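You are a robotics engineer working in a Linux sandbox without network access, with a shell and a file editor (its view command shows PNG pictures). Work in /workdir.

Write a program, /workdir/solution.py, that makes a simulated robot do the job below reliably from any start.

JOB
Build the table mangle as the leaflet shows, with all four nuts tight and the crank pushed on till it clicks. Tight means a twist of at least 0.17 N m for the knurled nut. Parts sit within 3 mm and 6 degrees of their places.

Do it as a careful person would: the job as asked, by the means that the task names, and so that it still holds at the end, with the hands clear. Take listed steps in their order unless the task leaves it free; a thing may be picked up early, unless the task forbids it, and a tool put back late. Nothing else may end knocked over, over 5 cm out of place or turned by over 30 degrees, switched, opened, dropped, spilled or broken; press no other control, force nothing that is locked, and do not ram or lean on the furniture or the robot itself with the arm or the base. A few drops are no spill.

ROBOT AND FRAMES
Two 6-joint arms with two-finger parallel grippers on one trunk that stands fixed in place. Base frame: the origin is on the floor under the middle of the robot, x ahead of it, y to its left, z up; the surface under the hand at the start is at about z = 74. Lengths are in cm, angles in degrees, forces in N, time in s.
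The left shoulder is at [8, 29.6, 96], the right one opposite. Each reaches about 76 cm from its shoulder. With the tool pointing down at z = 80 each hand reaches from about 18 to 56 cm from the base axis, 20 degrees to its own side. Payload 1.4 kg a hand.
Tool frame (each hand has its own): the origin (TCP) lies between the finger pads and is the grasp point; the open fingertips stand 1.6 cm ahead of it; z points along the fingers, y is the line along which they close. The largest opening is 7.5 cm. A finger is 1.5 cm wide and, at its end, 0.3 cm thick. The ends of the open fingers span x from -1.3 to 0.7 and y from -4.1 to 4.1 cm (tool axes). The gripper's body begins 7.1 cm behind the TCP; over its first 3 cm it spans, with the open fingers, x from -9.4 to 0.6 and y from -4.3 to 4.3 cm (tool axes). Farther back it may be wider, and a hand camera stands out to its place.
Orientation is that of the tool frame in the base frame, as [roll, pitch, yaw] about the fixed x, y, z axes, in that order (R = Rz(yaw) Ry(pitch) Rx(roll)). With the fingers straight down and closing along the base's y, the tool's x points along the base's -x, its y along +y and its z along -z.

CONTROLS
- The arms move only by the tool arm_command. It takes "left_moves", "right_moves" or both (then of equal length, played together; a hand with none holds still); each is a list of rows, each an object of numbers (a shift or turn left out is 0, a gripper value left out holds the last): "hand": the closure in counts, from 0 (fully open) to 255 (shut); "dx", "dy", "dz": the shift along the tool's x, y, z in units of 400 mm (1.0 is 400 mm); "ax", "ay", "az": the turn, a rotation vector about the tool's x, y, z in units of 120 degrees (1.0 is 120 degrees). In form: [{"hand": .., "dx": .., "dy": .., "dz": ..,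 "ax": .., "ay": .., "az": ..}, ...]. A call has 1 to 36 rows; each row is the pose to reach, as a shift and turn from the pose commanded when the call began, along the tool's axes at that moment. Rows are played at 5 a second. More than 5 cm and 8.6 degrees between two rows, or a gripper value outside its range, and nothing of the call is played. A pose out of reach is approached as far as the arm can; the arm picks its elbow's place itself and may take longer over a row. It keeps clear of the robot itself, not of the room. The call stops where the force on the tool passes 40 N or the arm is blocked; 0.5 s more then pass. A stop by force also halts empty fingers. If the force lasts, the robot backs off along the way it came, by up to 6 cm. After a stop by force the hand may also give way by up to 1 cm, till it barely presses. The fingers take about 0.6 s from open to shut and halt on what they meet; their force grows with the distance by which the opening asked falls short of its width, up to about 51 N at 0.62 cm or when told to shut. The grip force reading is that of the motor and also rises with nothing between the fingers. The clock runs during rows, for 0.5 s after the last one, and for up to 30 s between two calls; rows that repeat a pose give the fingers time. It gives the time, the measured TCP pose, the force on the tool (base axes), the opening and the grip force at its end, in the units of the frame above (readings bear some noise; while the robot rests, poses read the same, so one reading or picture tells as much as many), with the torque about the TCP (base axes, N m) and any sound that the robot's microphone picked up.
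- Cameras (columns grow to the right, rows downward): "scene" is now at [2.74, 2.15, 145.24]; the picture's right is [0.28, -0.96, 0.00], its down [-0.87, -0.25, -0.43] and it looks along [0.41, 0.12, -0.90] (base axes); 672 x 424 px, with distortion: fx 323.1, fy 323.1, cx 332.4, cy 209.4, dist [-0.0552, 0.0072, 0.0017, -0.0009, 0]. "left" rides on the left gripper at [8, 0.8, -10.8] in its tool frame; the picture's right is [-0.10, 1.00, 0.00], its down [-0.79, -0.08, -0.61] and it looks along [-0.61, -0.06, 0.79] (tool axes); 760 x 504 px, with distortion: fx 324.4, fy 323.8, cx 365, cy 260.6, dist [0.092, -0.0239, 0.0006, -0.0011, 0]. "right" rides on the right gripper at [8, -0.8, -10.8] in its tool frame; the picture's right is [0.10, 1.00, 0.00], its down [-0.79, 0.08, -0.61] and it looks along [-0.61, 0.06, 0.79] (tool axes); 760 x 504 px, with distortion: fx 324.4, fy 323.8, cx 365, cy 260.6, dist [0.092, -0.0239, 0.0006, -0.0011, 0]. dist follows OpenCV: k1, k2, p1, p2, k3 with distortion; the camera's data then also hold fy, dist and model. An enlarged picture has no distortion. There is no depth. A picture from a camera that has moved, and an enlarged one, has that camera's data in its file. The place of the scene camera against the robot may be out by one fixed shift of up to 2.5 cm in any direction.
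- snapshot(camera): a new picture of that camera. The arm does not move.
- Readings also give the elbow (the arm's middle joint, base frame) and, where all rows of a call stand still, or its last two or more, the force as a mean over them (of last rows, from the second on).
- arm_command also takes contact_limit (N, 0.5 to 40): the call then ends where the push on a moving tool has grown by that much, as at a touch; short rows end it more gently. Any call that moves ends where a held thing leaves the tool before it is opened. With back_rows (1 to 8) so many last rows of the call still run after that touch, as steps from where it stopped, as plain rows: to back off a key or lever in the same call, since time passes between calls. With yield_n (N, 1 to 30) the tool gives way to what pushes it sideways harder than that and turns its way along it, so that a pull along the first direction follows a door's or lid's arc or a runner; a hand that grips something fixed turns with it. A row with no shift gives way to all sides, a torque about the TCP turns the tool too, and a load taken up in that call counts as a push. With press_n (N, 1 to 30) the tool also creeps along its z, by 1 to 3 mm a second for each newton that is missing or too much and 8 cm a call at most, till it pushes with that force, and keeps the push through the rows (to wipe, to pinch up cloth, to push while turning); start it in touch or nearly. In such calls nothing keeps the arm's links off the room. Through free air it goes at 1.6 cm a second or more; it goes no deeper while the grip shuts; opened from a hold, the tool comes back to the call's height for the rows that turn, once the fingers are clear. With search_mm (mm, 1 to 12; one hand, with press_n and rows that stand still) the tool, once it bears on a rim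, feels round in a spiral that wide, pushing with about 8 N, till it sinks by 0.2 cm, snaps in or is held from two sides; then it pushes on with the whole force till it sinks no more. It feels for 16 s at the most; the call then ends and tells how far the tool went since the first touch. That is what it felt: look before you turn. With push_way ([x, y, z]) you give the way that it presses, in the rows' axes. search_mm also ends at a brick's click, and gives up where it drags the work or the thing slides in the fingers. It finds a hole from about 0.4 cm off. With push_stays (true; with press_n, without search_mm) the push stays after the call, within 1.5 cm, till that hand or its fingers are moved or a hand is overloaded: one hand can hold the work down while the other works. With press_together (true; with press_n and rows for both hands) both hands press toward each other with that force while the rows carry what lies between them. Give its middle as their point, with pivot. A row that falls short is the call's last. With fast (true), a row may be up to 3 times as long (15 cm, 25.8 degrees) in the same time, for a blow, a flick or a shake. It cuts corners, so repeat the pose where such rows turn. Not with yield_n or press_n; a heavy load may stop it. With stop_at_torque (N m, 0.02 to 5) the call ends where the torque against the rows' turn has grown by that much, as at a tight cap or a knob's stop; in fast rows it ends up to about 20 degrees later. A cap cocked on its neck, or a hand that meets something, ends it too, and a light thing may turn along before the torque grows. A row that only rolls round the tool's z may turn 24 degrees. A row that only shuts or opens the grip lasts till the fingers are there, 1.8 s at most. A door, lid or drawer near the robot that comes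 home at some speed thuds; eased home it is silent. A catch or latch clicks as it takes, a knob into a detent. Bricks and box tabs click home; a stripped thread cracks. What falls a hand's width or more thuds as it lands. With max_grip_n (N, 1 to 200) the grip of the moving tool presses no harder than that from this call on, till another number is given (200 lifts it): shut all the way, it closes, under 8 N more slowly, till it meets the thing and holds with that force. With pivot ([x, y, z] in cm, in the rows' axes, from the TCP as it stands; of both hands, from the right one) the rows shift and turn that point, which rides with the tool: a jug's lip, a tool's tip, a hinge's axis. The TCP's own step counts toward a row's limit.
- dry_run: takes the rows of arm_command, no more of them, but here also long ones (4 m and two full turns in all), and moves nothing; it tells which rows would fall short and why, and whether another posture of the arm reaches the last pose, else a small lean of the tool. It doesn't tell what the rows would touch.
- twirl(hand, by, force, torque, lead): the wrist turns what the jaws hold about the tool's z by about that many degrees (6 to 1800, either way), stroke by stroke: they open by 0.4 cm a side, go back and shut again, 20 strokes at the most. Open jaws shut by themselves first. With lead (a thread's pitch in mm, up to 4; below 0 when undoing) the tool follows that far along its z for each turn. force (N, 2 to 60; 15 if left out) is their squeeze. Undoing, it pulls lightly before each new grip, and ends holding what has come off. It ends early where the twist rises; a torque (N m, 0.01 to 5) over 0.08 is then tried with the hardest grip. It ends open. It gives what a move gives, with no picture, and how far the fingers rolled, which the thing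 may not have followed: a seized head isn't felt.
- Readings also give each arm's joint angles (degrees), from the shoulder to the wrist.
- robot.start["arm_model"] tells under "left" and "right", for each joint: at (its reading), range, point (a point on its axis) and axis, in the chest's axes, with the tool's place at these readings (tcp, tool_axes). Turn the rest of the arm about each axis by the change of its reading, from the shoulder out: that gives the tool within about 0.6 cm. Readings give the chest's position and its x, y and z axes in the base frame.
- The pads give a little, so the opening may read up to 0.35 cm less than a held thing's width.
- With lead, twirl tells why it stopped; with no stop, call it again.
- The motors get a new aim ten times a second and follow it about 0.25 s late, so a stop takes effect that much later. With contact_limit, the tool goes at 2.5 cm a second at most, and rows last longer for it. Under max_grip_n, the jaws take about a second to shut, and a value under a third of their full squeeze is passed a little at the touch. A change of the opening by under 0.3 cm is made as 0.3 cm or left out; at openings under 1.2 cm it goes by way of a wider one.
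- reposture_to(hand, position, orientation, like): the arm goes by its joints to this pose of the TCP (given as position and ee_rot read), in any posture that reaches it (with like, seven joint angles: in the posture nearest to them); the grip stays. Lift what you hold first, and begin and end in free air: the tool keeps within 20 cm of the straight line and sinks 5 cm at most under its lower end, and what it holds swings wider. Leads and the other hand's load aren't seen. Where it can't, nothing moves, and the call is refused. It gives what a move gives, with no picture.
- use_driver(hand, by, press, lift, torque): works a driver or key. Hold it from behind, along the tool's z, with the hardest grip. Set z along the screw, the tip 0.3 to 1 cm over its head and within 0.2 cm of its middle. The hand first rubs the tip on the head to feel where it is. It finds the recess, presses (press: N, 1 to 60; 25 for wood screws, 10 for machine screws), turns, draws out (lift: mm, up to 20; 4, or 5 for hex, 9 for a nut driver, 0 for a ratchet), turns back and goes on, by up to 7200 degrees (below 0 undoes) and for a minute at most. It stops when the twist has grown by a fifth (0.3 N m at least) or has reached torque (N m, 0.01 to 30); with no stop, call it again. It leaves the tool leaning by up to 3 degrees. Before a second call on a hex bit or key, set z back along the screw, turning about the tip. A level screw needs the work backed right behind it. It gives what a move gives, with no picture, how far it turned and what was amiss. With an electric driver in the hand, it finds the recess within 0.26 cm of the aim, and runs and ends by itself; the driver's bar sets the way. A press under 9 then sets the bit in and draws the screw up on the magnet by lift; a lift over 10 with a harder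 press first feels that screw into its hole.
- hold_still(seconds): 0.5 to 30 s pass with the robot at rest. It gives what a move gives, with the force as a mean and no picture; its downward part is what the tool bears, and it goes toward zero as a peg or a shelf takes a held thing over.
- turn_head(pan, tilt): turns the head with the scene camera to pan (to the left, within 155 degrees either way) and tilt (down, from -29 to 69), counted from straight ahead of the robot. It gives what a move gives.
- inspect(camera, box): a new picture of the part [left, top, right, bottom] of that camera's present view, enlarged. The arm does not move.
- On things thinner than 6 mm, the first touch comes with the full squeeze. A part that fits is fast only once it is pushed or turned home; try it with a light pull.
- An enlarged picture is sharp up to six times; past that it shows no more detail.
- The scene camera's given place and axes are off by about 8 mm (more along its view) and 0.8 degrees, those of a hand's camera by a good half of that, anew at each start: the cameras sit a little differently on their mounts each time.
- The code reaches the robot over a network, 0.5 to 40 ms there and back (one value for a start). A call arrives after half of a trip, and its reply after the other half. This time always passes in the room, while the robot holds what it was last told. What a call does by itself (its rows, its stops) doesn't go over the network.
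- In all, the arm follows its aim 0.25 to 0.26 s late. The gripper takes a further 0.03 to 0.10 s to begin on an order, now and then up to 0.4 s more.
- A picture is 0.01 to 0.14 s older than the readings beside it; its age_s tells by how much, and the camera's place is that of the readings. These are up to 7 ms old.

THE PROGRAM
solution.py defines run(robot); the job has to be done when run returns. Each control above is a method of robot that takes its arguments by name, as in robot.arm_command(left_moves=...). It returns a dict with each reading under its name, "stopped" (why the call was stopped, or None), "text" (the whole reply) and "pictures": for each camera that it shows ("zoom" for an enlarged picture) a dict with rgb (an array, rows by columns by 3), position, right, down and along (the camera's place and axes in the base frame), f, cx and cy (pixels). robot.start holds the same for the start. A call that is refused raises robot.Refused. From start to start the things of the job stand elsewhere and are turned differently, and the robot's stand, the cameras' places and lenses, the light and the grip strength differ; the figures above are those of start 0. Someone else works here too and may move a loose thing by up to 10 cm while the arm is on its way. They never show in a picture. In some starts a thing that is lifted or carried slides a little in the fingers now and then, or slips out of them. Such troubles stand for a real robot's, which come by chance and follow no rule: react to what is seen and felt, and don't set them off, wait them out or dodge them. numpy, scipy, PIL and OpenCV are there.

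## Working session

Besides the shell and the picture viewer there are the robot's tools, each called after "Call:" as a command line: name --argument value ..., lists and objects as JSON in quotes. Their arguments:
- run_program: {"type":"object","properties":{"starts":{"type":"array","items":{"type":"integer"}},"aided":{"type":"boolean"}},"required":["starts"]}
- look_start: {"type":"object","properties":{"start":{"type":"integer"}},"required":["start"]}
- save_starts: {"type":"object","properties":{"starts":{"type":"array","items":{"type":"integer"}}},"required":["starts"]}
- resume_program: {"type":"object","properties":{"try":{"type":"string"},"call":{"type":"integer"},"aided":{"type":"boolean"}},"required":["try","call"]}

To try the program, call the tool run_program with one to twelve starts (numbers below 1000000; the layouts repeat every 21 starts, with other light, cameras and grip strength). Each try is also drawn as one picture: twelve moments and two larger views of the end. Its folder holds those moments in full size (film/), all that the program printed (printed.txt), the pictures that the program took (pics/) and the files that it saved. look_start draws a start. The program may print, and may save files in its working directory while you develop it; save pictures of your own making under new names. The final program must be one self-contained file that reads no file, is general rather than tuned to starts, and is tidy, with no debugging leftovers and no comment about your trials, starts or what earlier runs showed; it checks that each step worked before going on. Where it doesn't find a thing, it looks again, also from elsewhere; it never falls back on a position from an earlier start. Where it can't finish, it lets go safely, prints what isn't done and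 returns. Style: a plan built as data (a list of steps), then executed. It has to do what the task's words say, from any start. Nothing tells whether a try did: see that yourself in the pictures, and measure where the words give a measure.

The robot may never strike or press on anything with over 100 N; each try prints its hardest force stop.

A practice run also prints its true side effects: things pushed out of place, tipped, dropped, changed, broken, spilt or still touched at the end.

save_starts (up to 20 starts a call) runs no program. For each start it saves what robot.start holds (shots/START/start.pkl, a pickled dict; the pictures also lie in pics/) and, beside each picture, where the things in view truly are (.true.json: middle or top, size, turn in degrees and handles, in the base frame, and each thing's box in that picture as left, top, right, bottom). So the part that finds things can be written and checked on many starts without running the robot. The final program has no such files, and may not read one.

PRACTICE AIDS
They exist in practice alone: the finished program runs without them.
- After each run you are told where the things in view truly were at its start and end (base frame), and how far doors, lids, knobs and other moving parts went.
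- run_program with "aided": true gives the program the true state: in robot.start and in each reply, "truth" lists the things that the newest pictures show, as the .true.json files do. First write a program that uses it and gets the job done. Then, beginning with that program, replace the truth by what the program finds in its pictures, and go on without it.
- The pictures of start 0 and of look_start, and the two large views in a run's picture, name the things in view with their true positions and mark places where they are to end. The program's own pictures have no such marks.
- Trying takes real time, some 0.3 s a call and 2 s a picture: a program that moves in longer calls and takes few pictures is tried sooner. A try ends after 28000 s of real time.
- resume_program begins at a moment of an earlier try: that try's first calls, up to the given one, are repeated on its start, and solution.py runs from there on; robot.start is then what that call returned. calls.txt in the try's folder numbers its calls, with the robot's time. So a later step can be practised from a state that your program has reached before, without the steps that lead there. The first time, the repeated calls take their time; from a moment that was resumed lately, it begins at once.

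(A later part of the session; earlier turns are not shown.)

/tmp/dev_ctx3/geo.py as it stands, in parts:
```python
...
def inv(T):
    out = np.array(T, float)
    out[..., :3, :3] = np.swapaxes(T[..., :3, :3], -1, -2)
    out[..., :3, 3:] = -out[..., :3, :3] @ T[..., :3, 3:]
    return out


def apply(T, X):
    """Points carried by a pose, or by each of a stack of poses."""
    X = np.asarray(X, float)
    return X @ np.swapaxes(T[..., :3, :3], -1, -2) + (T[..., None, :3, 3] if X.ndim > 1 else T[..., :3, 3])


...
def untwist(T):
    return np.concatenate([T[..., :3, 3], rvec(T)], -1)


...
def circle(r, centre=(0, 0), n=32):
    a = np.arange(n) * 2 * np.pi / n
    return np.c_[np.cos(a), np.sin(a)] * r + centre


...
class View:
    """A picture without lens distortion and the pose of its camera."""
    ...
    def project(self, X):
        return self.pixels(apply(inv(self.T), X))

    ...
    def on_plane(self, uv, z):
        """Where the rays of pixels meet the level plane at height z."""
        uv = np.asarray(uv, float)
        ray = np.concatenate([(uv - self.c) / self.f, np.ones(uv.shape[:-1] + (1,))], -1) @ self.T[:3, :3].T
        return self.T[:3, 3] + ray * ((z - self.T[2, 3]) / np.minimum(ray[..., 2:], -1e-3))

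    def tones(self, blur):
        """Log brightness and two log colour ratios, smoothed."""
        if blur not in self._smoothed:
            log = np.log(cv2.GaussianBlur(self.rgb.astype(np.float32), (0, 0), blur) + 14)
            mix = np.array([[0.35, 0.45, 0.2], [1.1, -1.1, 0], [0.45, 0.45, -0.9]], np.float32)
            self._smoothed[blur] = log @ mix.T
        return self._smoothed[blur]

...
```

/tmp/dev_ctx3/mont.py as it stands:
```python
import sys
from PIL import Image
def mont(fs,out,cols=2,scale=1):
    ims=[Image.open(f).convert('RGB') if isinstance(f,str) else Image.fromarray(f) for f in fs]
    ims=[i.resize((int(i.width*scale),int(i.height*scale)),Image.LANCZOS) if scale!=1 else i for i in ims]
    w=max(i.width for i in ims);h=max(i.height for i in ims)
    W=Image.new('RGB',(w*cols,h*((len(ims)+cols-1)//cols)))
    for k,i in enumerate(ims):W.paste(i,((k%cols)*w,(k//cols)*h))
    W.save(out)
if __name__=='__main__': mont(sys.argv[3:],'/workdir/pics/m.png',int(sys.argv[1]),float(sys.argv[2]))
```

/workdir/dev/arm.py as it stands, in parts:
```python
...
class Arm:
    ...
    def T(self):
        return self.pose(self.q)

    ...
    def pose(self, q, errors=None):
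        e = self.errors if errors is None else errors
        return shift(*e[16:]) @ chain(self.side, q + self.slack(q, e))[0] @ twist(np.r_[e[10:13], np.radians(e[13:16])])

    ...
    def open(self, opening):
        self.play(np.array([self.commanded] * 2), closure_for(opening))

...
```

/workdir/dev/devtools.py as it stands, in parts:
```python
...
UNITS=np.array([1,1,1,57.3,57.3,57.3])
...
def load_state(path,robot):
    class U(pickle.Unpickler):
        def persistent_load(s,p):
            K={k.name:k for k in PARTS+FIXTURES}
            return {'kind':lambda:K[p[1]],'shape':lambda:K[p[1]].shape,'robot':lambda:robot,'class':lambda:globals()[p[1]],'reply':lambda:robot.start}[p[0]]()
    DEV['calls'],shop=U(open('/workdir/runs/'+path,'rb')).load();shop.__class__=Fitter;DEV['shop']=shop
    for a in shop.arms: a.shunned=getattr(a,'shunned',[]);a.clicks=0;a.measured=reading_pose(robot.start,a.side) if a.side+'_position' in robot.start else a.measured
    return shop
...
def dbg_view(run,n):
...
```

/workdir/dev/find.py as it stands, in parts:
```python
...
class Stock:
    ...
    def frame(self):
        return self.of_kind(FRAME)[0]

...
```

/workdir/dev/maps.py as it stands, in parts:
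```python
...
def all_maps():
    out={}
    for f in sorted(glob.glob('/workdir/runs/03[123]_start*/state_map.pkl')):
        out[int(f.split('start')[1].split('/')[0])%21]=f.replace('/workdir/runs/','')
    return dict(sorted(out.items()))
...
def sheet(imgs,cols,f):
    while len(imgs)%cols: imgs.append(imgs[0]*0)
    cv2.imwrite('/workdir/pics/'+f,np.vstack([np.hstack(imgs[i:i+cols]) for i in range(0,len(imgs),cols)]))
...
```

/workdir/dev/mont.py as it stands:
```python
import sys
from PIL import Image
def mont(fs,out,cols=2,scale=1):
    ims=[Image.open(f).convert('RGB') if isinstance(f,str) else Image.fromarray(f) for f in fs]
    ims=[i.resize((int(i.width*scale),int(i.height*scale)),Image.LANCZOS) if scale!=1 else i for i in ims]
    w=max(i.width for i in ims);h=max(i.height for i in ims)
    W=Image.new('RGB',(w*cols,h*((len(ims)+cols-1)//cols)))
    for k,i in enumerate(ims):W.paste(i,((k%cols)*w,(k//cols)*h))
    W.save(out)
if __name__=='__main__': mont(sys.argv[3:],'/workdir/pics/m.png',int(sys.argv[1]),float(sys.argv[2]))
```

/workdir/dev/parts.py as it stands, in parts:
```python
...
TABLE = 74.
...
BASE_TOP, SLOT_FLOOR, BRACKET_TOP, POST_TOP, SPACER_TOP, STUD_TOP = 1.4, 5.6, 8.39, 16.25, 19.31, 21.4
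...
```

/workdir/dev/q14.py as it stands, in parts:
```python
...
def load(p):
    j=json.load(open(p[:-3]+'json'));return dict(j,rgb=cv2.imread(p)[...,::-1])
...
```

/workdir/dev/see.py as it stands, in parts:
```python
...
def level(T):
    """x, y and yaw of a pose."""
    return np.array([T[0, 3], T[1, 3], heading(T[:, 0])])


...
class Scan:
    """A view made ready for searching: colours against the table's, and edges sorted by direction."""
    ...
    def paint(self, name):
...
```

View /workdir/pics/m.png

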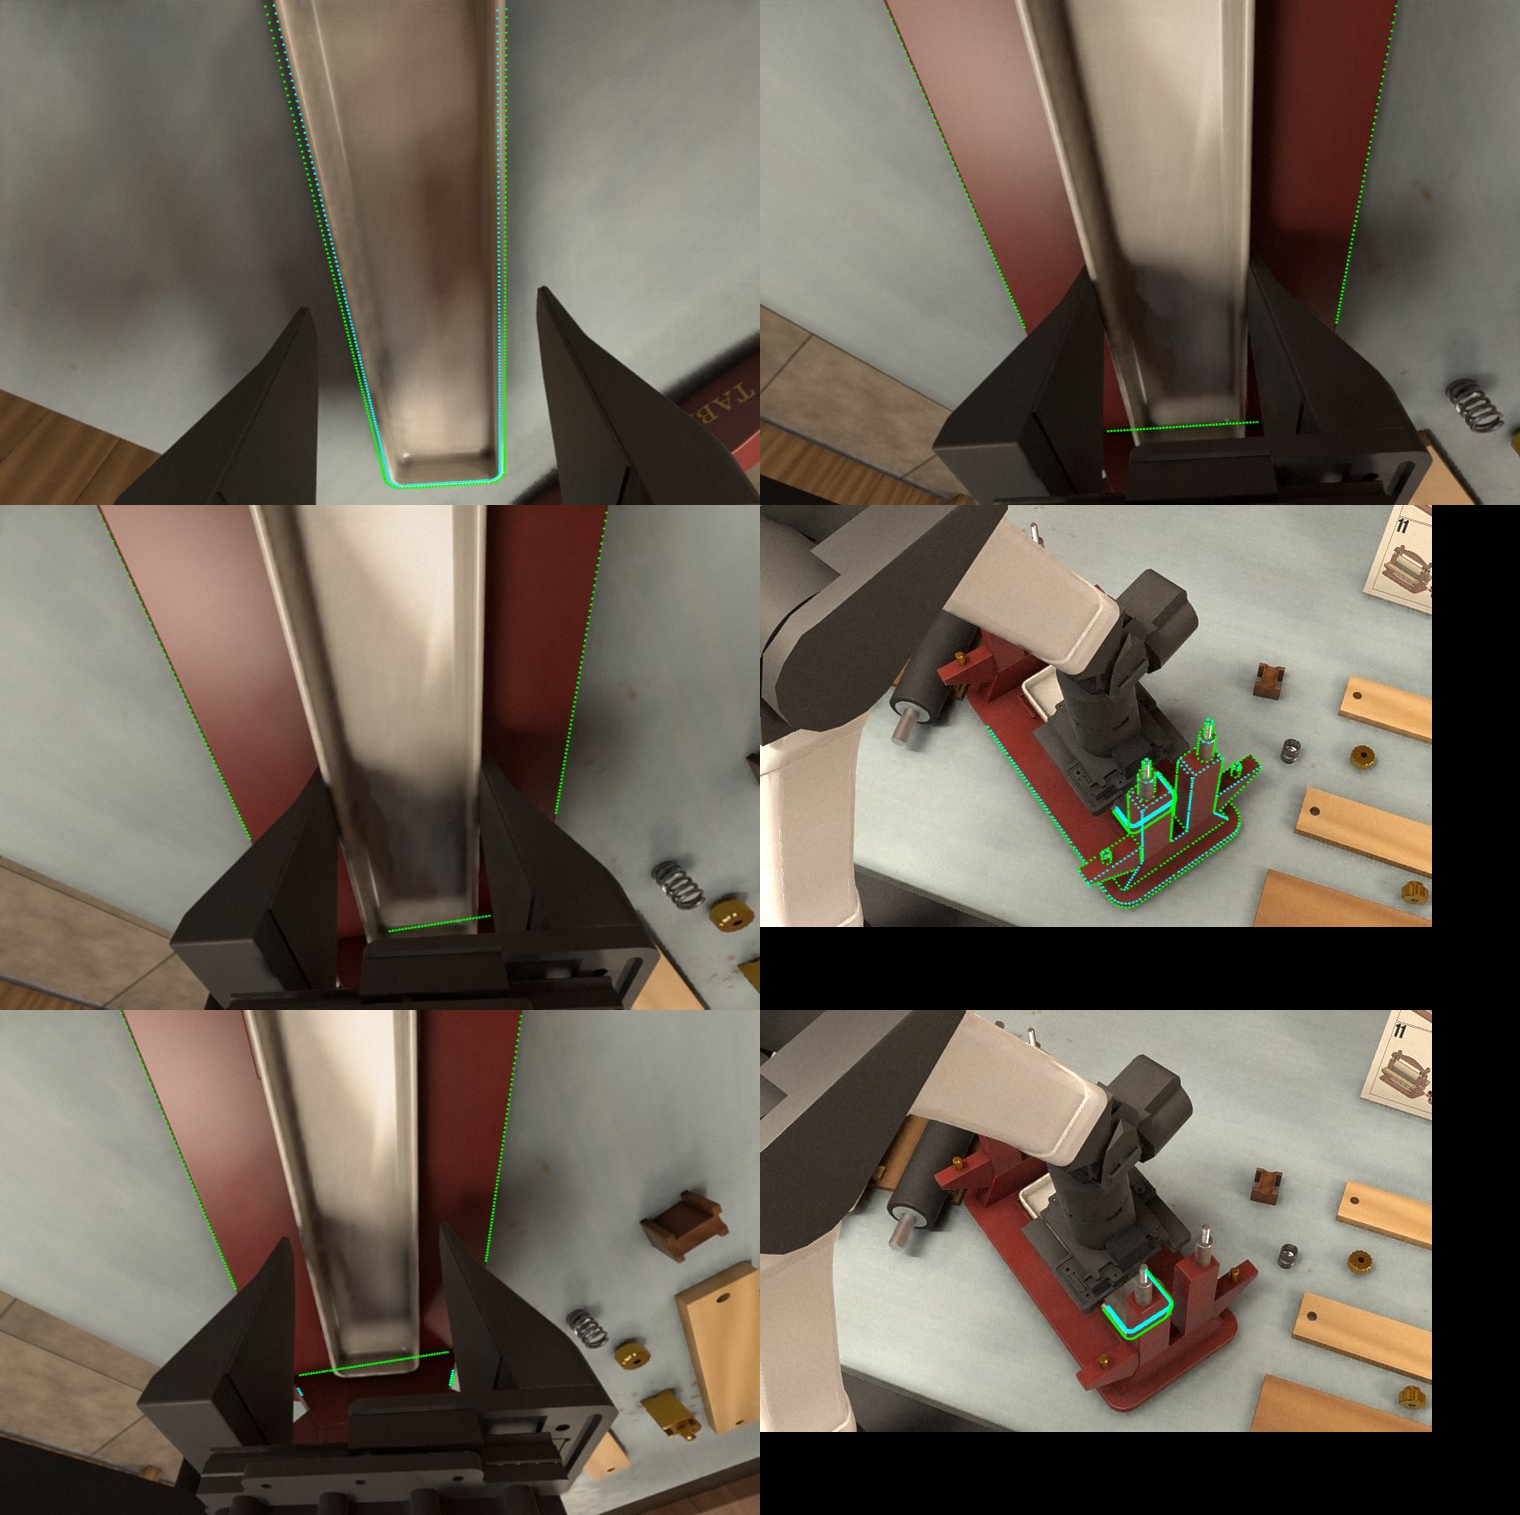

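```bash
cd /workdir/dev; sed -n 19,47p see.py; sed -n 68,80p geo.py; sed -n 336,428p geo.py; grep -n "frame" ../runs/034_start33/log.txt | grep '#' | tail -12 | cut -c1-100
```

```text
def level(T):
    """x, y and yaw of a pose."""
    return np.array([T[0, 3], T[1, 3], heading(T[:, 0])])


def on_table(place):
    return shift(place[0], place[1], TABLE) @ turn_z(place[2])


def raised(T, height):
    return shift(z=height) @ T


def at_height(view, shape, T, height):
    """A pose slid along the line of sight till the shape's middle is at some height."""
    ray = apply(T, shape.centre) - view.T[:3, 3]
    return shift(*ray * ((height - view.T[2, 3]) / ray[2] - 1)) @ T


def best_fit(views, shape, starts, hold, tolerance, cover=(), keep=6, fine=0.06):
    """Fits a shape from the most promising starting poses. Returns the score, the pose and its information."""
    if len(starts) > keep:
        starts = sorted(starts, key=lambda T: -edge_score(views, shape, T, tolerance, cover, 120)[0])[:keep]
    reaches = np.geomspace(3 * tolerance, 2.5 * fine, 4)
    fits = [fit_pose(views, shape, T, reaches, (T, hold), cover, 300)[0] for T in starts]
    k = int(np.argmax([edge_score(views, shape, T, fine, cover)[0] for T in fits])) if len(fits) > 1 else 0
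    T, information = fit_pose(views, shape, fits[k], (2.5 * fine, 1.7 * fine), (starts[k], hold), cover, 900)
    return edge_score(views, shape, T, fine, cover)[0], T, information

def adjoint(T):
    """Carries a small twist from the frame T into the frame that T is given in."""
    R = T[:3, :3]
    return np.block([[R, np.cross(T[:3, 3], R.T).T], [np.zeros((3, 3)), R]])


def stiffness(shifts, turns, frame=None):
    """Information of a pose known to within these spreads (cm, degrees) along the axes of a frame set in it."""
    W = np.diag(np.r_[np.broadcast_to(shifts, 3), np.radians(np.broadcast_to(turns, 3))] ** -2.)
    A = np.eye(6) if frame is None else adjoint(inv(frame))
    return A.T @ W @ A


class Trace:
    """The edges of a shape in one view, each with the image edges found across it."""

    def __init__(self, view, shape, T, reach, cover=(), most=500):
        M = inv(view.T) @ T
        index, contour = shape.outline(inv(M)[:3, 3])
        Y = apply(M, shape.points[index])
        uv = view.pixels(Y)
        step = view.pixels(Y + 0.05 * shape.tangents[index] @ M[:3, :3].T) - uv
        ok = (Y[:, 2] > 2) & view.inside(uv) & (np.linalg.norm(step, axis=1) * Y[:, 2] > 0.01 * view.f)
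        for other, U, grow in list(cover) + view.cover:
            k = np.nonzero(ok)[0]
            ok[k] = ~other.blocks(apply(inv(U) @ T, shape.points[index[k]]), apply(inv(U), view.T[:3, 3]), grow)
        k = np.nonzero(ok)[0]
        if len(k) > most:
            k = k[np.linspace(0, len(k) - 1, most).astype(int)]
        self.view, self.index, self.contour, self.uv = view, index[k], contour[k], uv[k]
        self.points, self.n = shape.points[self.index], len(k)
        if not self.n:
            return
        along = unit(step[k])
        self.normal = along[:, ::-1] * (1, -1)
        self.scale = view.f / np.median(Y[k, 2])
        pitch = max(1., reach * self.scale / 24)
        half = max(3, int(reach * self.scale / pitch) + 2)
        offsets = np.arange(-half, half + 1) * pitch
        grid = self.uv[:, None] + offsets[None, :, None] * self.normal[:, None]
        image = view.tones(0.9 if pitch < 1.6 else 1.8 if pitch < 3.2 else 3.5)
        profile = sum(sample(image, grid + s * 2.2 * pitch * along[:, None]) for s in (-1, 0, 1)) / 3
        slope = np.linalg.norm(profile[:, 2:] - profile[:, :-2], axis=2)
        a, b, c = slope[:, :-2], slope[:, 1:-1], slope[:, 2:]
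        peak = np.where((b > a) & (b >= c), b, 0)
        best = np.argsort(-peak, axis=1)[:, :5]
        fraction = 0.5 * (a - c) / np.minimum(a - 2 * b + c, -1e-6)
        self.found = offsets[2:-2][best] + pitch * np.take_along_axis(fraction, best, 1).clip(-0.5, 0.5)
        strength = np.take_along_axis(peak, best, 1)
        self.strength = strength ** 2 / (strength ** 2 + 0.12 ** 2)

    def offsets(self, M, points=None):
        """How far each sample lies across its edge when the shape is at M in the camera's frame."""
        Y = apply(M, self.points if points is None else points)
        return ((self.view.pixels(Y) - self.uv) * self.normal).sum(1), Y

    def match(self, offsets, sigma):
        """Soft assignment: residual (pixels) and weight of each sample."""
        residual = self.found - offsets[:, None]
        w = self.strength * np.exp(-0.5 * (residual / sigma) ** 2)
        total = w.sum(1)
        return (w * residual).sum(1) / (total + 1e-9), total / (total + 0.12)

    def jacobian(self, M, Y):
        """Change of the offsets with a small motion of the shape in its own frame."""
        g = np.c_[self.normal, -(self.normal * Y[:, :2]).sum(1) / Y[:, 2]] * (self.view.f / Y[:, 2:]) @ M[:3, :3]
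        return np.c_[g, np.cross(self.points, g)]

    def equations(self, M, sigma, weights=1.):
        """Normal equations for a small motion of the shape in its own frame."""
        offsets, Y = self.offsets(M)
        residual, weight = self.match(offsets, sigma)
        weight, J = weight * weights / sigma ** 2, self.jacobian(M, Y)
        return J.T @ (J * weight[:, None]), J.T @ (weight * residual)

    def support(self, M, sigma):
        """For each sample, how well an image edge bears it out (0 to 1)."""
        residual = self.found - self.offsets(M)[0][:, None]
        return (self.strength * np.exp(-0.5 * (residual / sigma) ** 2)).max(1)


def fit_pose(views, shape, T, reaches, prior=None, cover=(), most=500):
    """Slides the shape's edges onto the image edges. prior is (pose, 6x6 information in the shape's frame)."""
    anchor, hold = prior if prior else (T, stiffness(3, 20))
    information = hold
    for reach in reaches:
        traces = [t for t in (Trace(v, shape, T, reach, cover, most) for v in views) if t.n > 5]
        for width in (0.6, 0.45, 0.35, 0.25, 0.2):
            information, pull = hold.copy(), hold @ untwist(inv(T) @ anchor)
            for t in traces:
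                H, g = t.equations(inv(t.view.T) @ T, max(1., width * reach * t.scale), min(1., 40 / t.n))
                information, pull = information + H, pull + g
            T = T @ twist(np.linalg.solve(information, pull))
    return T, information


def edge_score(views, shape, T, tolerance, cover=(), most=500):
    """Mean support of the shape's visible edges, silhouettes counting double, and their number."""
    total = count = 0.
    for view in views:
        t = Trace(view, shape, T, 2.5 * tolerance, cover, most)
        if t.n:
            w = 0.5 + 0.5 * t.contour
            total += w @ t.support(inv(view.T) @ T, max(1., tolerance * t.scale))
            count += w.sum()
    return total / max(count, 1e-9), count
13:c138 frame 0.59 [0.31 0.11 0.06 0.09 -0.03 0.09] #4
14:c140 frame 0.59 [0.04 0.06 0.08 0.07 -0.01 -0.01] #5
24:c163 frame 0.59 [-0.09 0.07 -0.23 0.23 -0.16 -0.13] #6
28:c167 frame 0.57 [0.14 -0.02 -0.47 -0.21 -0.09 -0.44] #7
29:c169 frame 0.61 [0.19 0.06 -0.02 0.21 -0.23 0.16] #8
34:c182 frame 0.58 [0.45 -0.34 -0.35 -0.40 0.05 -2.18] #9
38:c185 frame 0.62 [0.06 -0.08 -0.34 -0.29 -0.21 0.24] #10
39:c187 frame 0.72 [0.13 0.12 0.04 -0.06 -0.06 -0.22] #11
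48:c208 frame 0.62 [0.38 -0.29 -0.20 -0.36 -0.01 -2.61] #12
```

```bash
cd /workdir/dev; cat > /tmp/v.py <<'EOF'
from maps import *
ims=[]
for run,n in ((34,12),(34,9),(34,4),(36,33)):
    v=dbg_view(run,n);F=v.items[-1] if run==36 else v.items[0]
    # rectified top view of base plane
    s=36;x,y=np.meshgrid(np.arange(-13*s,13*s)/s,np.arange(5*s,-5*s,-1)/s)
    uv=v.project(apply(F,np.stack([x,y,0*x+BASE_TOP+.2],-1))).astype(np.float32)
    im=cv2.remap(v.rgb,uv[...,0],uv[...,1],cv2.INTER_CUBIC);im=np.clip((im/255.)**.7*290,0,255).astype(np.uint8)
    for k in range(-12,13): cv2.circle(im,((k+13)*s,5*s),1,(0,255,0),-1)
    for k in range(-4,5): cv2.circle(im,(13*s,(k+5)*s),1,(0,255,0),-1)
    ims.append(im[...,::-1]);print(apply(inv(F),v.T[:3,3]))
sheet(ims,1,'m.png')
EOF
rm ../pics/m.png; PYTHONPATH=. python3 /tmp/v.py
```

```text
Traceback (most recent call last):
  File "/tmp/v.py", line 1, in <module>
    from maps import *
  File "/workdir/dev/maps.py", line 1, in <module>
    from devtools import *
  File "/workdir/dev/devtools.py", line 1, in <module>
    from job import *
  File "/workdir/dev/job.py", line 1, in <module>
    from move import *
  File "/workdir/dev/move.py", line 1, in <module>
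    from shop import *
  File "/workdir/dev/shop.py", line 1, in <module>
    from look import *
  File "/workdir/dev/look.py", line 1, in <module>
    from find import *
  File "/workdir/dev/find.py", line 1, in <module>
    from see import *
  File "/workdir/dev/see.py", line 1, in <module>
    from arm import *
  File "/workdir/dev/arm.py", line 1, in <module>
    from space import *
  File "/workdir/dev/space.py", line 1, in <module>
    from parts import *
  File "/workdir/dev/parts.py", line 1, in <module>
    from kin import *
  File "/workdir/dev/kin.py", line 1, in <module>
    from geo import *
  File "/workdir/dev/geo.py", line 3, in <module>
    import cv2
ModuleNotFoundError: No module named 'cv2'
```

View /workdir/pics/m.png

```text
The path /workdir/pics/m.png does not exist. Please provide a valid path.
```

```bash
cd /workdir/dev; echo $PYTHONPATH; cp /tmp/v.py v1.py; python3 v1.py
```

```text
[-11.92 -20.76  17.73]
[-12.12 -24.01  16.26]
[29.41 -3.41 21.8 ]
[13.12 -1.91 32.6 ]
```

View /workdir/pics/m.png

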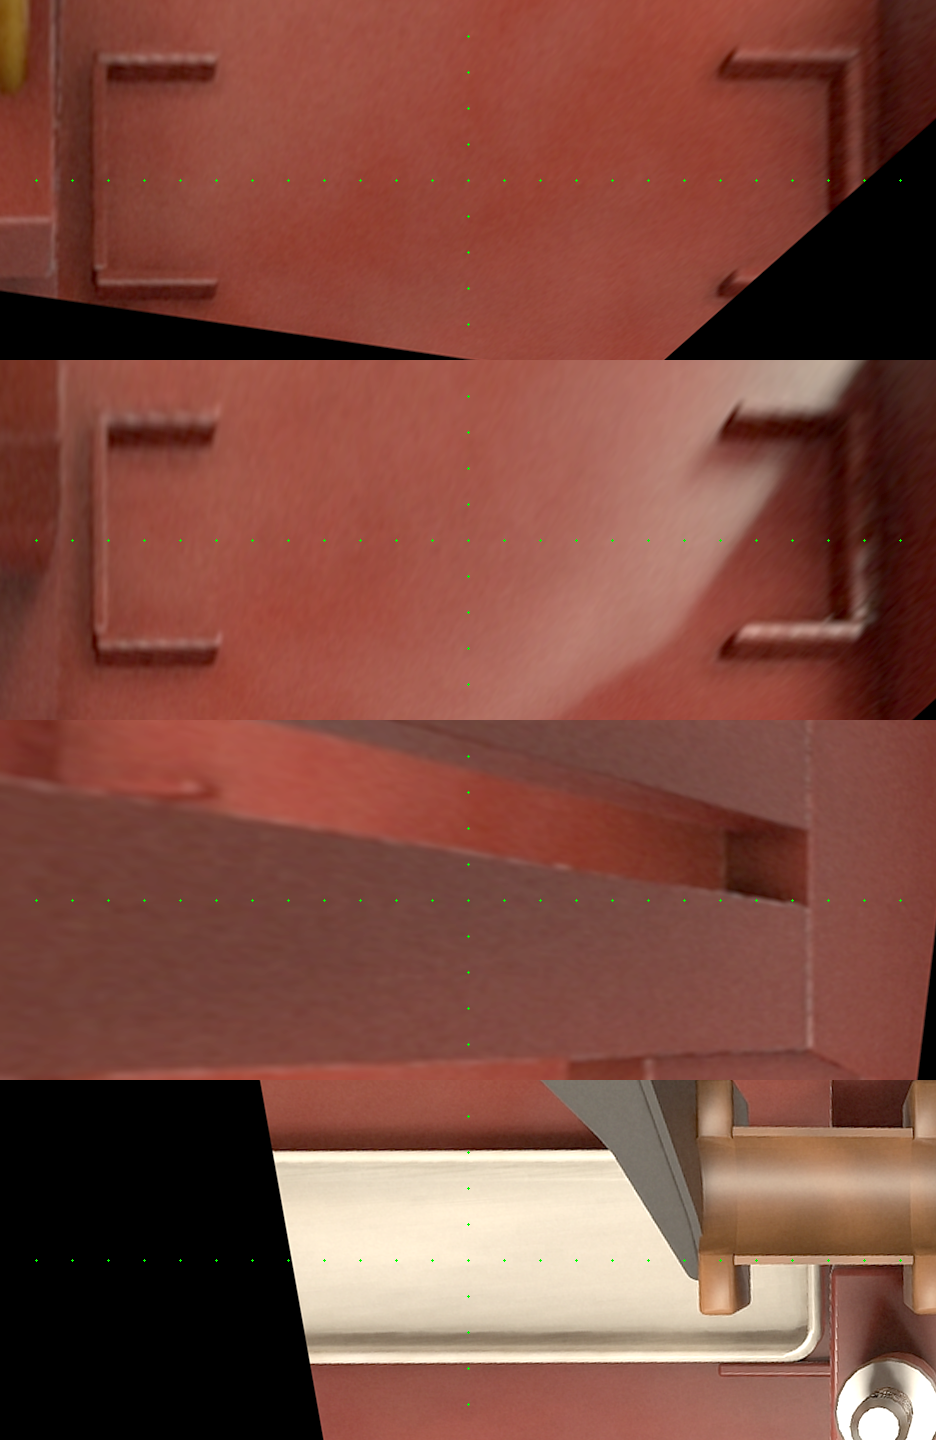

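```bash
cd /workdir/dev; d=../runs/036_start33; ls $d/pics | grep png | wc -l; sed -n '318,322p;355,358p;402,405p' $d/calls.txt; python3 - <<'EOF'
import re,glob
d='/workdir/runs/036_start33'
calls=[l.split() for l in open(d+'/calls.txt') if l.split()[0].isdigit()]
print(sorted(glob.glob(d+'/pics/*.png'))[:3],len(calls))
EOF
grep -E "^c40[0-4] " $d/log.txt | cut -c1-300; ls $d/pics | sed -n '60,100p' | tr '\n' ' '
```

```text
72
318 627.2 s arm_command
319 630.6 s arm_command
320 632.7 s arm_command
321 632.7 s inspect
322 639.7 s arm_command
355 711.1 s arm_command
356 713.5 s arm_command
357 713.5 s inspect
358 715.3 s arm_command
402 795.1 s inspect
403 795.2 s inspect
404 798.9 s arm_command
405 799.9 s arm_command
['/workdir/runs/036_start33/pics/247_scene.png', '/workdir/runs/036_start33/pics/251_zoom.png', '/workdir/runs/036_start33/pics/253_zoom.png'] 407
c403 frame 0.64 [0.34 -0.98 -0.63 -0.80 0.31 -0.26] #45
c403 held wooden bearing 0.64 [0.01 -0.00 0.10 0.63 -1.61 0.07] #46
c403   ERR wooden bearing [0.01 -0.05 0.01] tilt 2.38 [4, 0]
c403 align wooden bearing 1.35 [-1.19 1.13 13.61 3.63 0.40 0.03] sag [0.00 -0.00 0.00 0.00 0.00 0.00]
c404 TROUBLE the left arm does not get where it is sent
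c404 FAILED 2 the left arm does not get where it is sent
339_scene.png 347_scene.json 347_scene.png 348_zoom.json 348_zoom.png 349_zoom.json 349_zoom.png 350_zoom.json 350_zoom.png 351_zoom.json 351_zoom.png 352_zoom.json 352_zoom.png 353_zoom.json 353_zoom.png 354_zoom.json 354_zoom.png 355_zoom.json 355_zoom.png 356_zoom.json 356_zoom.png 357_zoom.json 357_zoom.png 361_zoom.json 361_zoom.png 364_zoom.json 364_zoom.png 366_zoom.json 366_zoom.png 374_zoom.json 374_zoom.png 375_zoom.json 375_zoom.png 378_zoom.json 378_zoom.png 384_zoom.json 384_zoom.png 386_zoom.json 386_zoom.png 391_zoom.json 391_zoom.png 
```

```bash
cd /workdir/dev; d=../runs/036_start33; ls $d/pics | grep png | sed -n '40,72p' | tr '\n' ' '; sed -n '300,322p' $d/calls.txt | tr '\n' ';'; sed -n 84,243p see.py
```

```text
356_zoom.png 357_zoom.png 361_zoom.png 364_zoom.png 366_zoom.png 374_zoom.png 375_zoom.png 378_zoom.png 384_zoom.png 386_zoom.png 391_zoom.png 399_zoom.png 401_zoom.png 408_scene.png 409_zoom.png 410_zoom.png 411_zoom.png 412_zoom.png 413_zoom.png 414_zoom.png 415_zoom.png 416_zoom.png 417_zoom.png 418_zoom.png 419_zoom.png 421_zoom.png 423_zoom.png 429_zoom.png 439_zoom.png 441_zoom.png 446_zoom.png 447_zoom.png 451_zoom.png 300 596.8 s hold_still;301 601.5 s arm_command;302 605.4 s arm_command;303 606.3 s arm_command;304 609.4 s arm_command;305 613.1 s arm_command;306 615.9 s arm_command;307 615.9 s snapshot;308 615.9 s inspect;309 615.9 s inspect;310 616.0 s inspect;311 616.0 s inspect;312 616.0 s inspect;313 616.0 s inspect;314 616.0 s inspect;315 616.0 s inspect;316 616.1 s inspect;317 620.3 s inspect;318 627.2 s arm_command;319 630.6 s arm_command;320 632.7 s arm_command;321 632.7 s inspect;322 639.7 s arm_command;class Scan:
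    """A view made ready for searching: colours against the table's, and edges sorted by direction."""

    def __init__(self, view, region, tint=None):
        """region holds points that lie mostly on the table; tint is the table's colour in this camera, if known."""
        self.view, self.eye = view, view.T[:3, 3]
        self.hidden = view.valid == 0
        for shape, T, _ in view.cover:
            self.hide(shape, T, 4)
        uv = view.project(region)
        uv = uv[view.inside(uv) & ~lookup(self.hidden, uv)]
        tones = lookup(view.tones(1.2).transpose(2, 0, 1), uv).T if len(uv) > 30 else view.tones(1.2)[::4, ::4].reshape(-1, 3)
        bright = np.percentile(tones[:, 0], 80)
        tones = tones[tones[:, 0] >= bright - 0.7]
        bare = tones[tones[:, 2] <= (np.percentile(tones[:, 2], 10) if tint is None else tint[1]) + 0.05]
        self.white = np.median(bare, 0) if len(bare) > 0.04 * len(tones) else np.r_[bright + 0.15, tint]
        if tint is not None:
            self.white[1:] = (self.white[1:] + tint) / 2
        tones = view.tones(1.2) - self.white
        self.tones = np.dstack([tones, tones[..., 2] / np.maximum(tones[..., 1], 0.1)])
        self._paints, self._ridges = {}, {}

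    def hide(self, shape, T, grow=2):
        self.hidden |= cv2.dilate(self.view.mask(shape, T), disc(grow)) > 0

    def scale(self, point):
        """Pixels per centimetre at a point."""
        return self.view.f / max(3., apply(inv(self.view.T), point)[2])

    def paint(self, name):
        if name not in self._paints:
            mask = (cv2.inRange(self.tones, *PAINTS[name]) > 0) | (self.view.glare & (name in PALE))
            if name == 'steel':
                width = int(5 * self.scale(self.view.on_plane(self.view.size / 2, TABLE)))
                mask &= cv2.morphologyEx(self.tones[..., 0].copy(), cv2.MORPH_BLACKHAT, np.ones((width, width))) > 0.35
            self._paints[name] = mask
        return self._paints[name]

    def keep_to(self, outline):
        """Hides what lies beyond an outline on the table."""
        size = self.view.size
        uv = np.stack(np.meshgrid(np.arange(0, size[0], 4.), np.arange(0, size[1], 4.)), -1)
        beyond = inset(outline, self.view.on_plane(uv + 1.5, TABLE)) < 0.4
        self.hidden |= beyond.repeat(4, 0).repeat(4, 1)[:size[1], :size[0]]

    def ridges(self, pixels):
        """For eight directions, the strength of the best edge within so many pixels."""
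        pixels = max(1, round(pixels))
        if pixels not in self._ridges:
            image = self.view.tones(1.2)
            gx, gy = cv2.Sobel(image, -1, 1, 0, scale=0.25), cv2.Sobel(image, -1, 0, 1, scale=0.25)
            xx, yy, xy = (gx * gx).sum(2), (gy * gy).sum(2), (gx * gy).sum(2)
            strength, angle = (xx + yy) / (xx + yy + 0.1 ** 2), np.arctan2(2 * xy, xx - yy)
            self._ridges[pixels] = np.array([
                cv2.dilate((255 * strength * np.maximum(np.cos(angle - k * np.pi / 4), 0) ** 2).astype(np.uint8), disc(pixels))
                for k in range(8)])
        return self._ridges[pixels]

    def table(self):
        """The outline of the table's top, as far as it shows."""
        grid = table_grid(0.5)
        uv = self.view.project(grid)
        bare = lookup(self.paint('table') & ~self.hidden, uv) & self.view.inside(uv)
        _, labels, sizes, _ = cv2.connectedComponentsWithStats(cv2.morphologyEx(bare.astype(np.uint8), cv2.MORPH_OPEN, disc(3)))
        areas = np.r_[0, sizes[1:, cv2.CC_STAT_AREA]]
        near = np.unique(labels[cv2.dilate((labels == np.argmax(areas)).astype(np.uint8), np.ones((81, 81))) > 0])
        return cv2.convexHull(grid[np.isin(labels, near[areas[near] > 400])][:, :2].astype(np.float32))[:, 0]

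    def candidates(self, kind, spots, tolerance, count, tip):
        """The poses of a kind, standing on some spots, whose outline and paint agree best with the picture."""
        view, shape, found = self.view, kind.shape, []
        paint = np.where(self.hidden, 0.55, self.paint(kind.paint)).astype(np.float32)
        solids = [s for s in shape.solids if s.tag not in ('shaft', 'handle', 'stud', 'spacer', 'peg')]
        rng = np.random.default_rng(0)
        weights = np.array([np.prod(np.sort(np.ptp(s.corners, axis=0))[1:]) for s in solids])
        inner = np.array([0.3 * s.corners.mean(0) + 0.7 * rng.dirichlet(np.full(len(s.corners), 0.1)) @ s.corners
                          for s in rng.choice(solids, 24, p=weights / weights.sum())])
        patches = np.unique(np.floor(spots[:, :2] / max(10, shape.radius)), axis=0, return_inverse=True)[1].ravel()
        for rest in kind.rests:
            for yaw in kind.yaws(rest, min(20., math.degrees(1.6 * tolerance / shape.radius))):
                R = set_down(shape, tip @ turn_z(yaw) @ rest)
                share = lookup(paint, view.project(spots[:, None] + apply(R, inner))).mean(1)
                for patch in np.unique(patches[share > 0.5]):
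                    k = np.nonzero((share > 0.5) & (patches == patch))[0]
                    middle = spots[k].mean(0)
                    index = shape.outline(apply(inv(R), self.eye - middle))[0]
                    index = index[np.linspace(0, len(index) - 1, 70).astype(int)]
                    points = apply(R, shape.points[index])
                    step = view.project(middle + points + 0.05 * shape.tangents[index] @ R[:3, :3].T) - view.project(middle + points)
                    direction = np.round(np.arctan2(step[:, 0], -step[:, 1]) * 8 / np.pi).astype(int) % 8
                    ij = np.clip(view.project(spots[k, None] + points).round(), 0, view.size - 1).astype(int)
                    edges = self.ridges(tolerance * self.scale(spots.mean(0)))[direction, ij[..., 1], ij[..., 0]] / 255
                    score = np.where(self.hidden[ij[..., 1], ij[..., 0]], 0.4, edges).mean(1) * (0.5 + share[k] / 2)
                    if kind.small:
                        uv = view.project(middle + points)
                        rays = circle(1, n=16)
                        rim = uv[np.argmax(uv @ rays.T, 0)] + rays * 0.45 * self.scale(middle) - view.project(middle)
                        score *= 1 - 0.8 * lookup(paint, view.project(spots[k, None]) + rim).mean(1)
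                    found += [(score[i], shift(*spots[k[i]]) @ R) for i in np.argsort(-score)[:1 if kind.small else 2]]
        chosen = []
        for _, T in sorted(found, key=lambda f: -f[0]):
            if len(chosen) < count and not any(likeness(kind, T, U) < 3.5 * tolerance for U in chosen):
                chosen.append(T)
        return chosen

    def agreement(self, kind, T, tolerance):
        """How well a kind at a pose explains the edges and the paint in the picture (0 to 1), and how much of it shows."""
        view, shape = self.view, kind.shape
        M, t = inv(view.T) @ T, Trace(view, shape, T, 2.5 * tolerance)
        whole = len(shape.outline(inv(M)[:3, 3])[0])
        if t.n < 10:
            return 0., 0.
        shown = ~lookup(self.hidden, t.uv)
        weights = (0.5 + 0.5 * t.contour) * shown
        edges = weights @ t.support(M, max(1., tolerance * t.scale)) / max(weights.sum(), 1.)
        mask = view.mask(shape, T)
        x, y, w, h = cv2.boundingRect(cv2.dilate(mask, np.ones((31, 31))))
        mask, paint, open_ = (a[y:y + h, x:x + w] for a in (mask, self.paint(kind.paint), ~self.hidden))
        within, rim = (mask > 0) & open_, (cv2.dilate(mask, disc(min(15, 0.5 * t.scale))) > mask) & open_
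        fill, spill = paint[within].sum() / (within.sum() + 1), paint[rim].sum() / (rim.sum() + 1)
        return edges ** (0.6 if kind is PAN else 1) * min(1., fill / 0.6) * max(0., 1 - 1.5 * spill * kind.small), shown.mean() * min(1., t.n / min(whole, 500))

    def best(self, kind, spots, tolerance, count, tip=np.eye(4), height=0.1, tilt=0.5):
        """Things of a kind that may stand on some spots, the likeliest first."""
        things = []
        for T in self.candidates(kind, spots, tolerance, count, tip):
            hold = stiffness((1 + height, 1 + height, height), (tilt, tilt, 10), pose(T[:3, :3].T, kind.shape.centre))
            fine = max(0.04, 1.1 / self.scale(T[:3, 3]))
            T = best_fit([self.view], kind.shape, [T], hold, tolerance * 0.7, fine=fine)[1]
            score, shown = self.agreement(kind, T, fine)
            things.append(Thing(kind, T, score * min(1., 0.4 + shown) if shown > 0.25 else 0.))
        return sorted(things, key=lambda t: -t.score)

    def blobs(self, paint):
        """Places where a patch of some paint stands that may be a small part."""
        mask = self.paint(paint) & ~self.hidden
        mask = cv2.morphologyEx(cv2.morphologyEx(mask.astype(np.uint8), cv2.MORPH_CLOSE, disc(2)), cv2.MORPH_OPEN, disc(2.5))
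        depth = cv2.GaussianBlur(cv2.distanceTransform(mask, cv2.DIST_L2, 3), (0, 0), 2)
        peaks = np.argwhere((depth == cv2.dilate(depth, disc(8))) & (depth > 2))
        peaks = peaks[np.argsort(-depth[tuple(peaks.T)])]
        out = []
        for (v, u), point in zip(peaks, self.view.on_plane(peaks[:, ::-1], TABLE + 1.3)):
            if 0.22 < depth[v, u] / self.scale(point) < 2 and all(np.linalg.norm(point - other) > 1.9 for other in out):
                out.append(point)
        return out[:14]


def true_level(view, things):
    """The pose of a camera, corrected in height and tilt so that some things lie flat on the table."""
    eye = shift(*view.T[:3, 3])
    information, pull = stiffness((0.01, 0.01, 2), (1, 1, 0.01)), np.zeros(6)
    for thing in things:
        T, known = fit_pose([view], thing.shape, thing.T, (0.5, 0.3, 0.2), (thing.T, stiffness(3, 5)), most=900)
        rest = min((on_table(level(T @ inv(R))) @ R for R in thing.kind.rests), key=lambda U: gap(U, T)[1])
        upright = adjoint(pose(rest))[2:5]
        weight = np.linalg.inv(upright @ np.linalg.inv(known) @ upright.T + np.diag([0.08, 0.004, 0.004]) ** 2)
        J = upright @ adjoint(inv(T) @ eye)
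        information, pull = information + J.T @ weight @ J, pull + J.T @ weight @ upright @ untwist(inv(T) @ rest)
    return eye @ twist(np.linalg.solve(information, pull)) @ inv(eye) @ view.T
```

```bash
cd /workdir/dev; d=../runs/036_start33/pics; rm -f ../pics/m.png; python3 mont.py 2 0.75 $d/357_zoom.png $d/361_zoom.png $d/399_zoom.png $d/401_zoom.png; sed -n 1,17p see.py
```

```text
from arm import *

# ---------------------------------------------------------------- finding things in pictures

# Least and greatest brightness, redness, yellowness and hue of each paint, counted from those of the table.
PAINTS = {'table': ((-0.9, -0.07, -0.09, -9), (0.6, 0.045, 0.055, 9)),
          'red': ((-1.9, 0.62, 0.2, 0), (0, 1.5, 0.8, 0.8)),
          'black': ((-3, -0.1, -0.15, -9), (-0.6, 0.28, 0.28, 9)),
          'steel': ((-3, -0.1, -0.15, -9), (-0.42, 0.24, 0.3, 9)),
          'cream': ((-0.7, 0, 0.04, 0), (0.7, 0.22, 0.32, 9)),
          'white': ((-0.6, 0.015, 0.025, 0), (0.7, 0.19, 0.21, 9)),
          'pine': ((-0.5, 0.12, 0.28, 0), (0.5, 0.35, 0.56, 9)),
          'oak': ((-0.9, 0.3, 0.4, 1.1), (0.2, 0.55, 0.75, 2)),
          'brown': ((-2, 0.25, 0.2, 0.74), (-0.25, 0.7, 0.8, 1.2)),
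          'brass': ((-2, -0.1, 0.48, 1.9), (0.6, 0.75, 2.5, 99))}
PALE = ('table', 'white', 'cream')
```

View /workdir/pics/m.png

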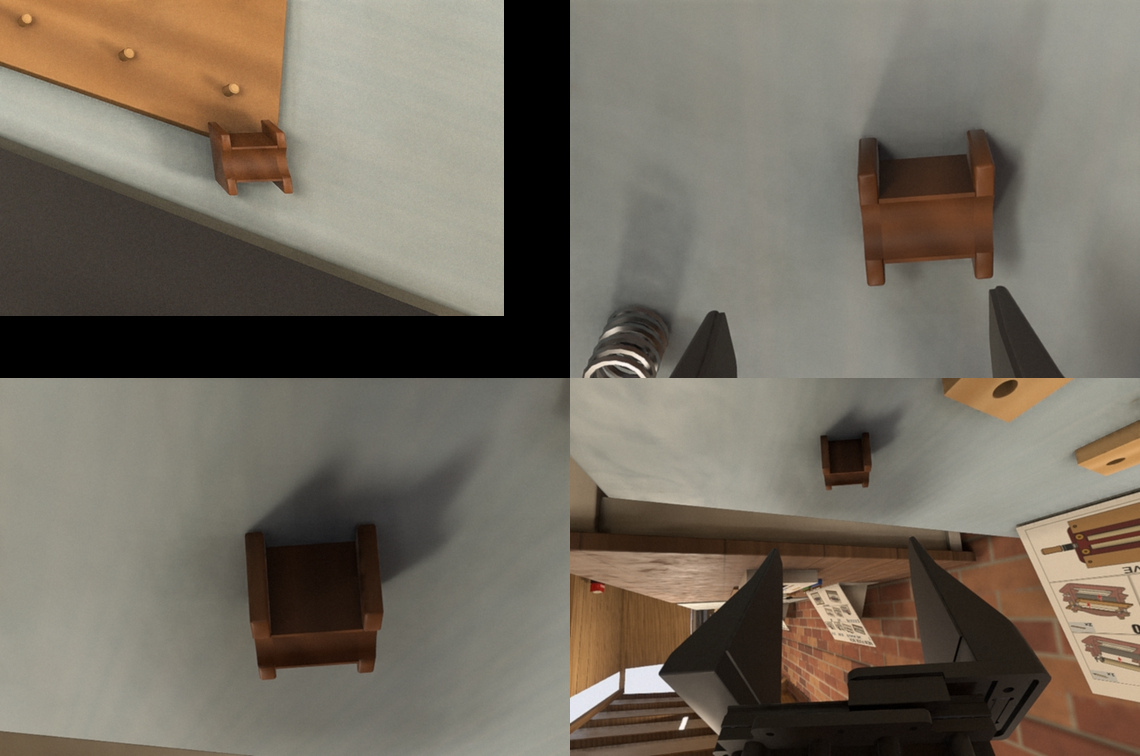

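```bash
cd /workdir/dev; sed -n 263,320p geo.py | grep -A9 "def tones"; cat > v2.py <<'EOF'
from maps import *
shop=load_state('036_start33/state_1.pkl',R)
print(shop.left.tint,shop.right.tint,shop.scene_tint)
for n,box,tint in ((361,(400,220,550,370),shop.left.tint),(399,(350,230,490,380),shop.left.tint),(357,(290,170,375,240),shop.scene_tint)):
    f='/workdir/runs/036_start33/pics/%d_zoom'%n
    v=View(dict(json.load(open(f+'.json')),rgb=cv2.imread(f+'.png')[...,::-1]))
    p=v.on_plane(v.size/2,TABLE)
    s=Scan(v,p+np.random.uniform(-8,8,(3000,3))*(1,1,0),tint)
    t=s.tones[box[1]:box[3],box[0]:box[2]].reshape(-1,4);t=t[t[:,1]>.2]
    print(n,s.white,s.paint('brown')[box[1]:box[3],box[0]:box[2]].mean());print(np.percentile(t,[5,25,50,75,95],axis=0).T)
EOF
python3 v2.py
```

```text
    def tones(self, blur):
        """Log brightness and two log colour ratios, smoothed."""
        if blur not in self._smoothed:
            log = np.log(cv2.GaussianBlur(self.rgb.astype(np.float32), (0, 0), blur) + 14)
            mix = np.array([[0.35, 0.45, 0.2], [1.1, -1.1, 0], [0.45, 0.45, -0.9]], np.float32)
            self._smoothed[blur] = log @ mix.T
        return self._smoothed[blur]

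    def mask(self, shape, T):
[0.02 0.07] [0.01 0.08] [0.   0.07]
361 [4.99 0.01 0.06] 0.8506666666666667
[[-1.08 -0.89 -0.67 -0.59 -0.53]
 [ 0.28  0.36  0.42  0.46  0.49]
 [ 0.24  0.32  0.41  0.46  0.52]
 [ 0.83  0.9   0.96  1.01  1.07]]
399 [4.88 0.02 0.07] 0.9831904761904762
[[-1.55 -1.42 -1.28 -1.15 -0.81]
 [ 0.31  0.34  0.36  0.43  0.5 ]
 [ 0.26  0.29  0.31  0.41  0.48]
 [ 0.78  0.85  0.9   0.95  1.  ]]
357 [5.2  0.   0.07] 0.9465546218487395
[[-1.1  -0.89 -0.77 -0.65 -0.54]
 [ 0.35  0.42  0.48  0.51  0.53]
 [ 0.35  0.42  0.5   0.57  0.61]
 [ 0.91  0.99  1.07  1.14  1.2 ]]
```

```bash
cd /workdir/dev; cat > v3.py <<'EOF'
from maps import *
for n,f in all_maps().items():
    shop=load_state(f,R);d='/workdir/runs/'+f.split('/')[0]
    tj=sorted(glob.glob('/workdir/shots/%d/pics/*scene*.true.json'%int(f.split('start')[1].split('/')[0])))
    tj=tj or sorted(glob.glob('/workdir/shots/%d/pics/*scene*.true.json'%n))
    off=''
    if tj:
        t=json.load(open(tj[0]));t=t if isinstance(t,list) else t.get('things',t)
        F=[x for x in t if x['name']=='mangle frame']
        if F: off=np.r_[shop.frame.centre-F[0]['centre'],(level(shop.frame.T)[2]-F[0]['yaw']+90)%180-90]
    res=[]
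    for arm in shop.arms:
        e=np.array([untwist(inv(seen)@arm.pose(q))*UNITS for a,q,seen,root in shop.sightings if a is arm])
        res.append((len(e),np.sqrt((e[:,:3]**2).sum(1).mean()).round(2)))
    print(n,off,'L',shop.left.errors[:6].round(1),shop.left.errors[16:].round(1),'R',shop.right.errors[:6].round(1),*['%d/%.2f'%r for r in res])
EOF
python3 v3.py; ls ../shots | tr '\n' ' '
```

```text
0 [-1.73  0.95 -0.2   0.6 ] L [-0.9  0.5  0.3  3.6 -0.2 -2.8] [ 0.2  0.4 -0. ] R [-0.2  0.1  0.1  1.3 -4.6  1.8] 9/0.50 7/0.83
1 [ 0.22 -0.44 -0.05 -0.52] L [-0.  -0.6  0.  -1.7 -1.8  0.9] [-0.2  0.1 -0.1] R [-0.9  0.4  0.3  0.  -0.8 -1.4] 9/0.41 7/0.54
2 [ 0.51 -0.54 -0.2  -0.95] L [ 0.9  0.  -0.2 -1.6  0.4  1.1] [-0.4  0.1 -0. ] R [-0.6  0.   0.2  1.9  0.1  0.9] 9/0.42 7/0.82
3 [ 0.84  0.07 -0.17 -0.38] L [-0.4 -0.1 -0.2 -2.8 -1.9  0.4] [-0.2  0.3  0. ] R [-1.1  0.   0.2 -1.7 -3.1  0.9] 9/0.37 7/0.86
4 [ 0.55  0.4  -0.14  0.41] L [-0.2 -0.2 -0.1 -1.1  1.1  2.4] [ 0.1 -0.  -0.1] R [ 0.3  0.1  0.  -3.4  0.3  2. ] 9/0.41 7/0.63
5 [ 0.19  0.34 -0.13  1.1 ] L [-1.1  0.1 -0.2 -0.  -1.8 -0.5] [ 0.3  0.  -0.1] R [ 0.  -0.   0.1 -3.1 -1.   1.4] 9/0.35 7/0.39
6 [ 0.89 -0.59 -0.18 -0.23] L [ 0.5  0.2  0.1 -3.8 -0.8 -0.8] [-0.3  0.   0.1] R [-0.8  0.1  0.5 -1.1 -0.7 -2.3] 9/0.42 7/0.67
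7 [ 0.06 -0.59 -0.19  0.01] L [-0.  -0.1  0.2 -1.3 -1.8  1.8] [-0.   0.1  0. ] R [-0.  -0.   0.8 -1.5  0.9 -2.3] 9/0.47 7/1.20
8 [-0.93  0.15 -0.18  0.94] L [-0.  -0.4  0.1  2.1  1.1  2.5] [ 0.2 -0.2 -0.4] R [ 0.9 -0.3 -0.1 -0.5  1.4 -3.2] 9/0.46 7/0.59
9 [ 0.22 -0.19 -0.18  0.44] L [ 0.  -0.1 -0.1 -1.3 -0.6 -0.4] [-0.1 -0.   0. ] R [-0.5 -0.2  0.4 -1.1 -1.  -1.3] 9/0.35 7/0.48
10 [-0.46  0.32 -0.2   0.21] L [-0.2  0.   0.1  0.5  0.3  0.5] [0.1 0.1 0. ] R [-0.   0.3  0.2 -0.4 -1.4 -1.3] 9/0.39 7/0.59
11 [-0.35 -0.06 -0.17  0.11] L [ 0.6 -0.1  0.2 -0.4  0.7 -2.9] [-0.1 -0.3  0.2] R [ 0.   0.1  0.   0.8  0.9 -2. ] 9/0.92 7/0.49
12 [-2.1   0.23 -0.2   0.31] L [-0.2 -0.2  0.5  4.7  0.3  2. ] [ 0.1 -0.  -0.2] R [ 0.  -0.2  0.2  3.5 -1.1 -2.9] 9/0.60 7/0.35
13 [ 0.24  0.39 -0.18  0.55] L [-0.3  0.1  0.1 -0.1 -0.4 -0.6] [0.4 0.1 0.1] R [ 1.3  0.2 -0.1 -2.6  2.   1.8] 9/0.26 7/0.37
14 [-0.25  0.54 -0.21  0.71] L [-1.1  0.2 -0.2  1.8 -1.5  0.1] [ 0.4  0.  -0.1] R [ 0.6 -0.1  0.1 -2.   0.1  1.5] 9/0.83 7/0.84
15 [-0.99  0.08 -0.21 -0.13] L [-0.3 -0.1  0.5  1.6 -2.4 -3.4] [ 0.1  0.2 -0. ] R [ 0.3 -0.4  0.5  0.6 -0.3 -0.8] 9/0.60 7/0.48
16 [ 0.05 -0.89 -0.14 -1.1 ] L [ 0.8 -0.4  0.2 -1.9  0.1 -0.4] [-0.3 -0.3 -0. ] R [-0.6 -0.1  0.2  1.8  1.8 -1.5] 9/0.59 7/0.88
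17 [-0.54 -0.07 -0.15  0.34] L [-0.2 -0.3  0.4  0.3 -0.2 -0.1] [ 0.1 -0.2 -0. ] R [ 0.3  0.2 -0.3 -0.   1.2 -4. ] 9/0.43 7/0.32
18 [ 1.27 -0.71 -0.02 -0.14] L [ 2.  -0.9  0.6 -7.   3.9  4.8] [-0.7  0.2 -0.1] R [-0.8 -0.3  0.  -0.9  0.2 -0.3] 9/0.71 7/0.61
19 [-0.01 -0.39 -0.2  -0.19] L [ 0.1  0.2 -0.5 -0.4 -1.4  1.1] [-0.2  0.4 -0.1] R [-0.8  0.4  0.1  0.8 -1.7  3.2] 9/0.38 7/0.36
0 1 10 11 12 13 14 15 16 17 18 19 2 3 4 5 6 7 8 9 
```

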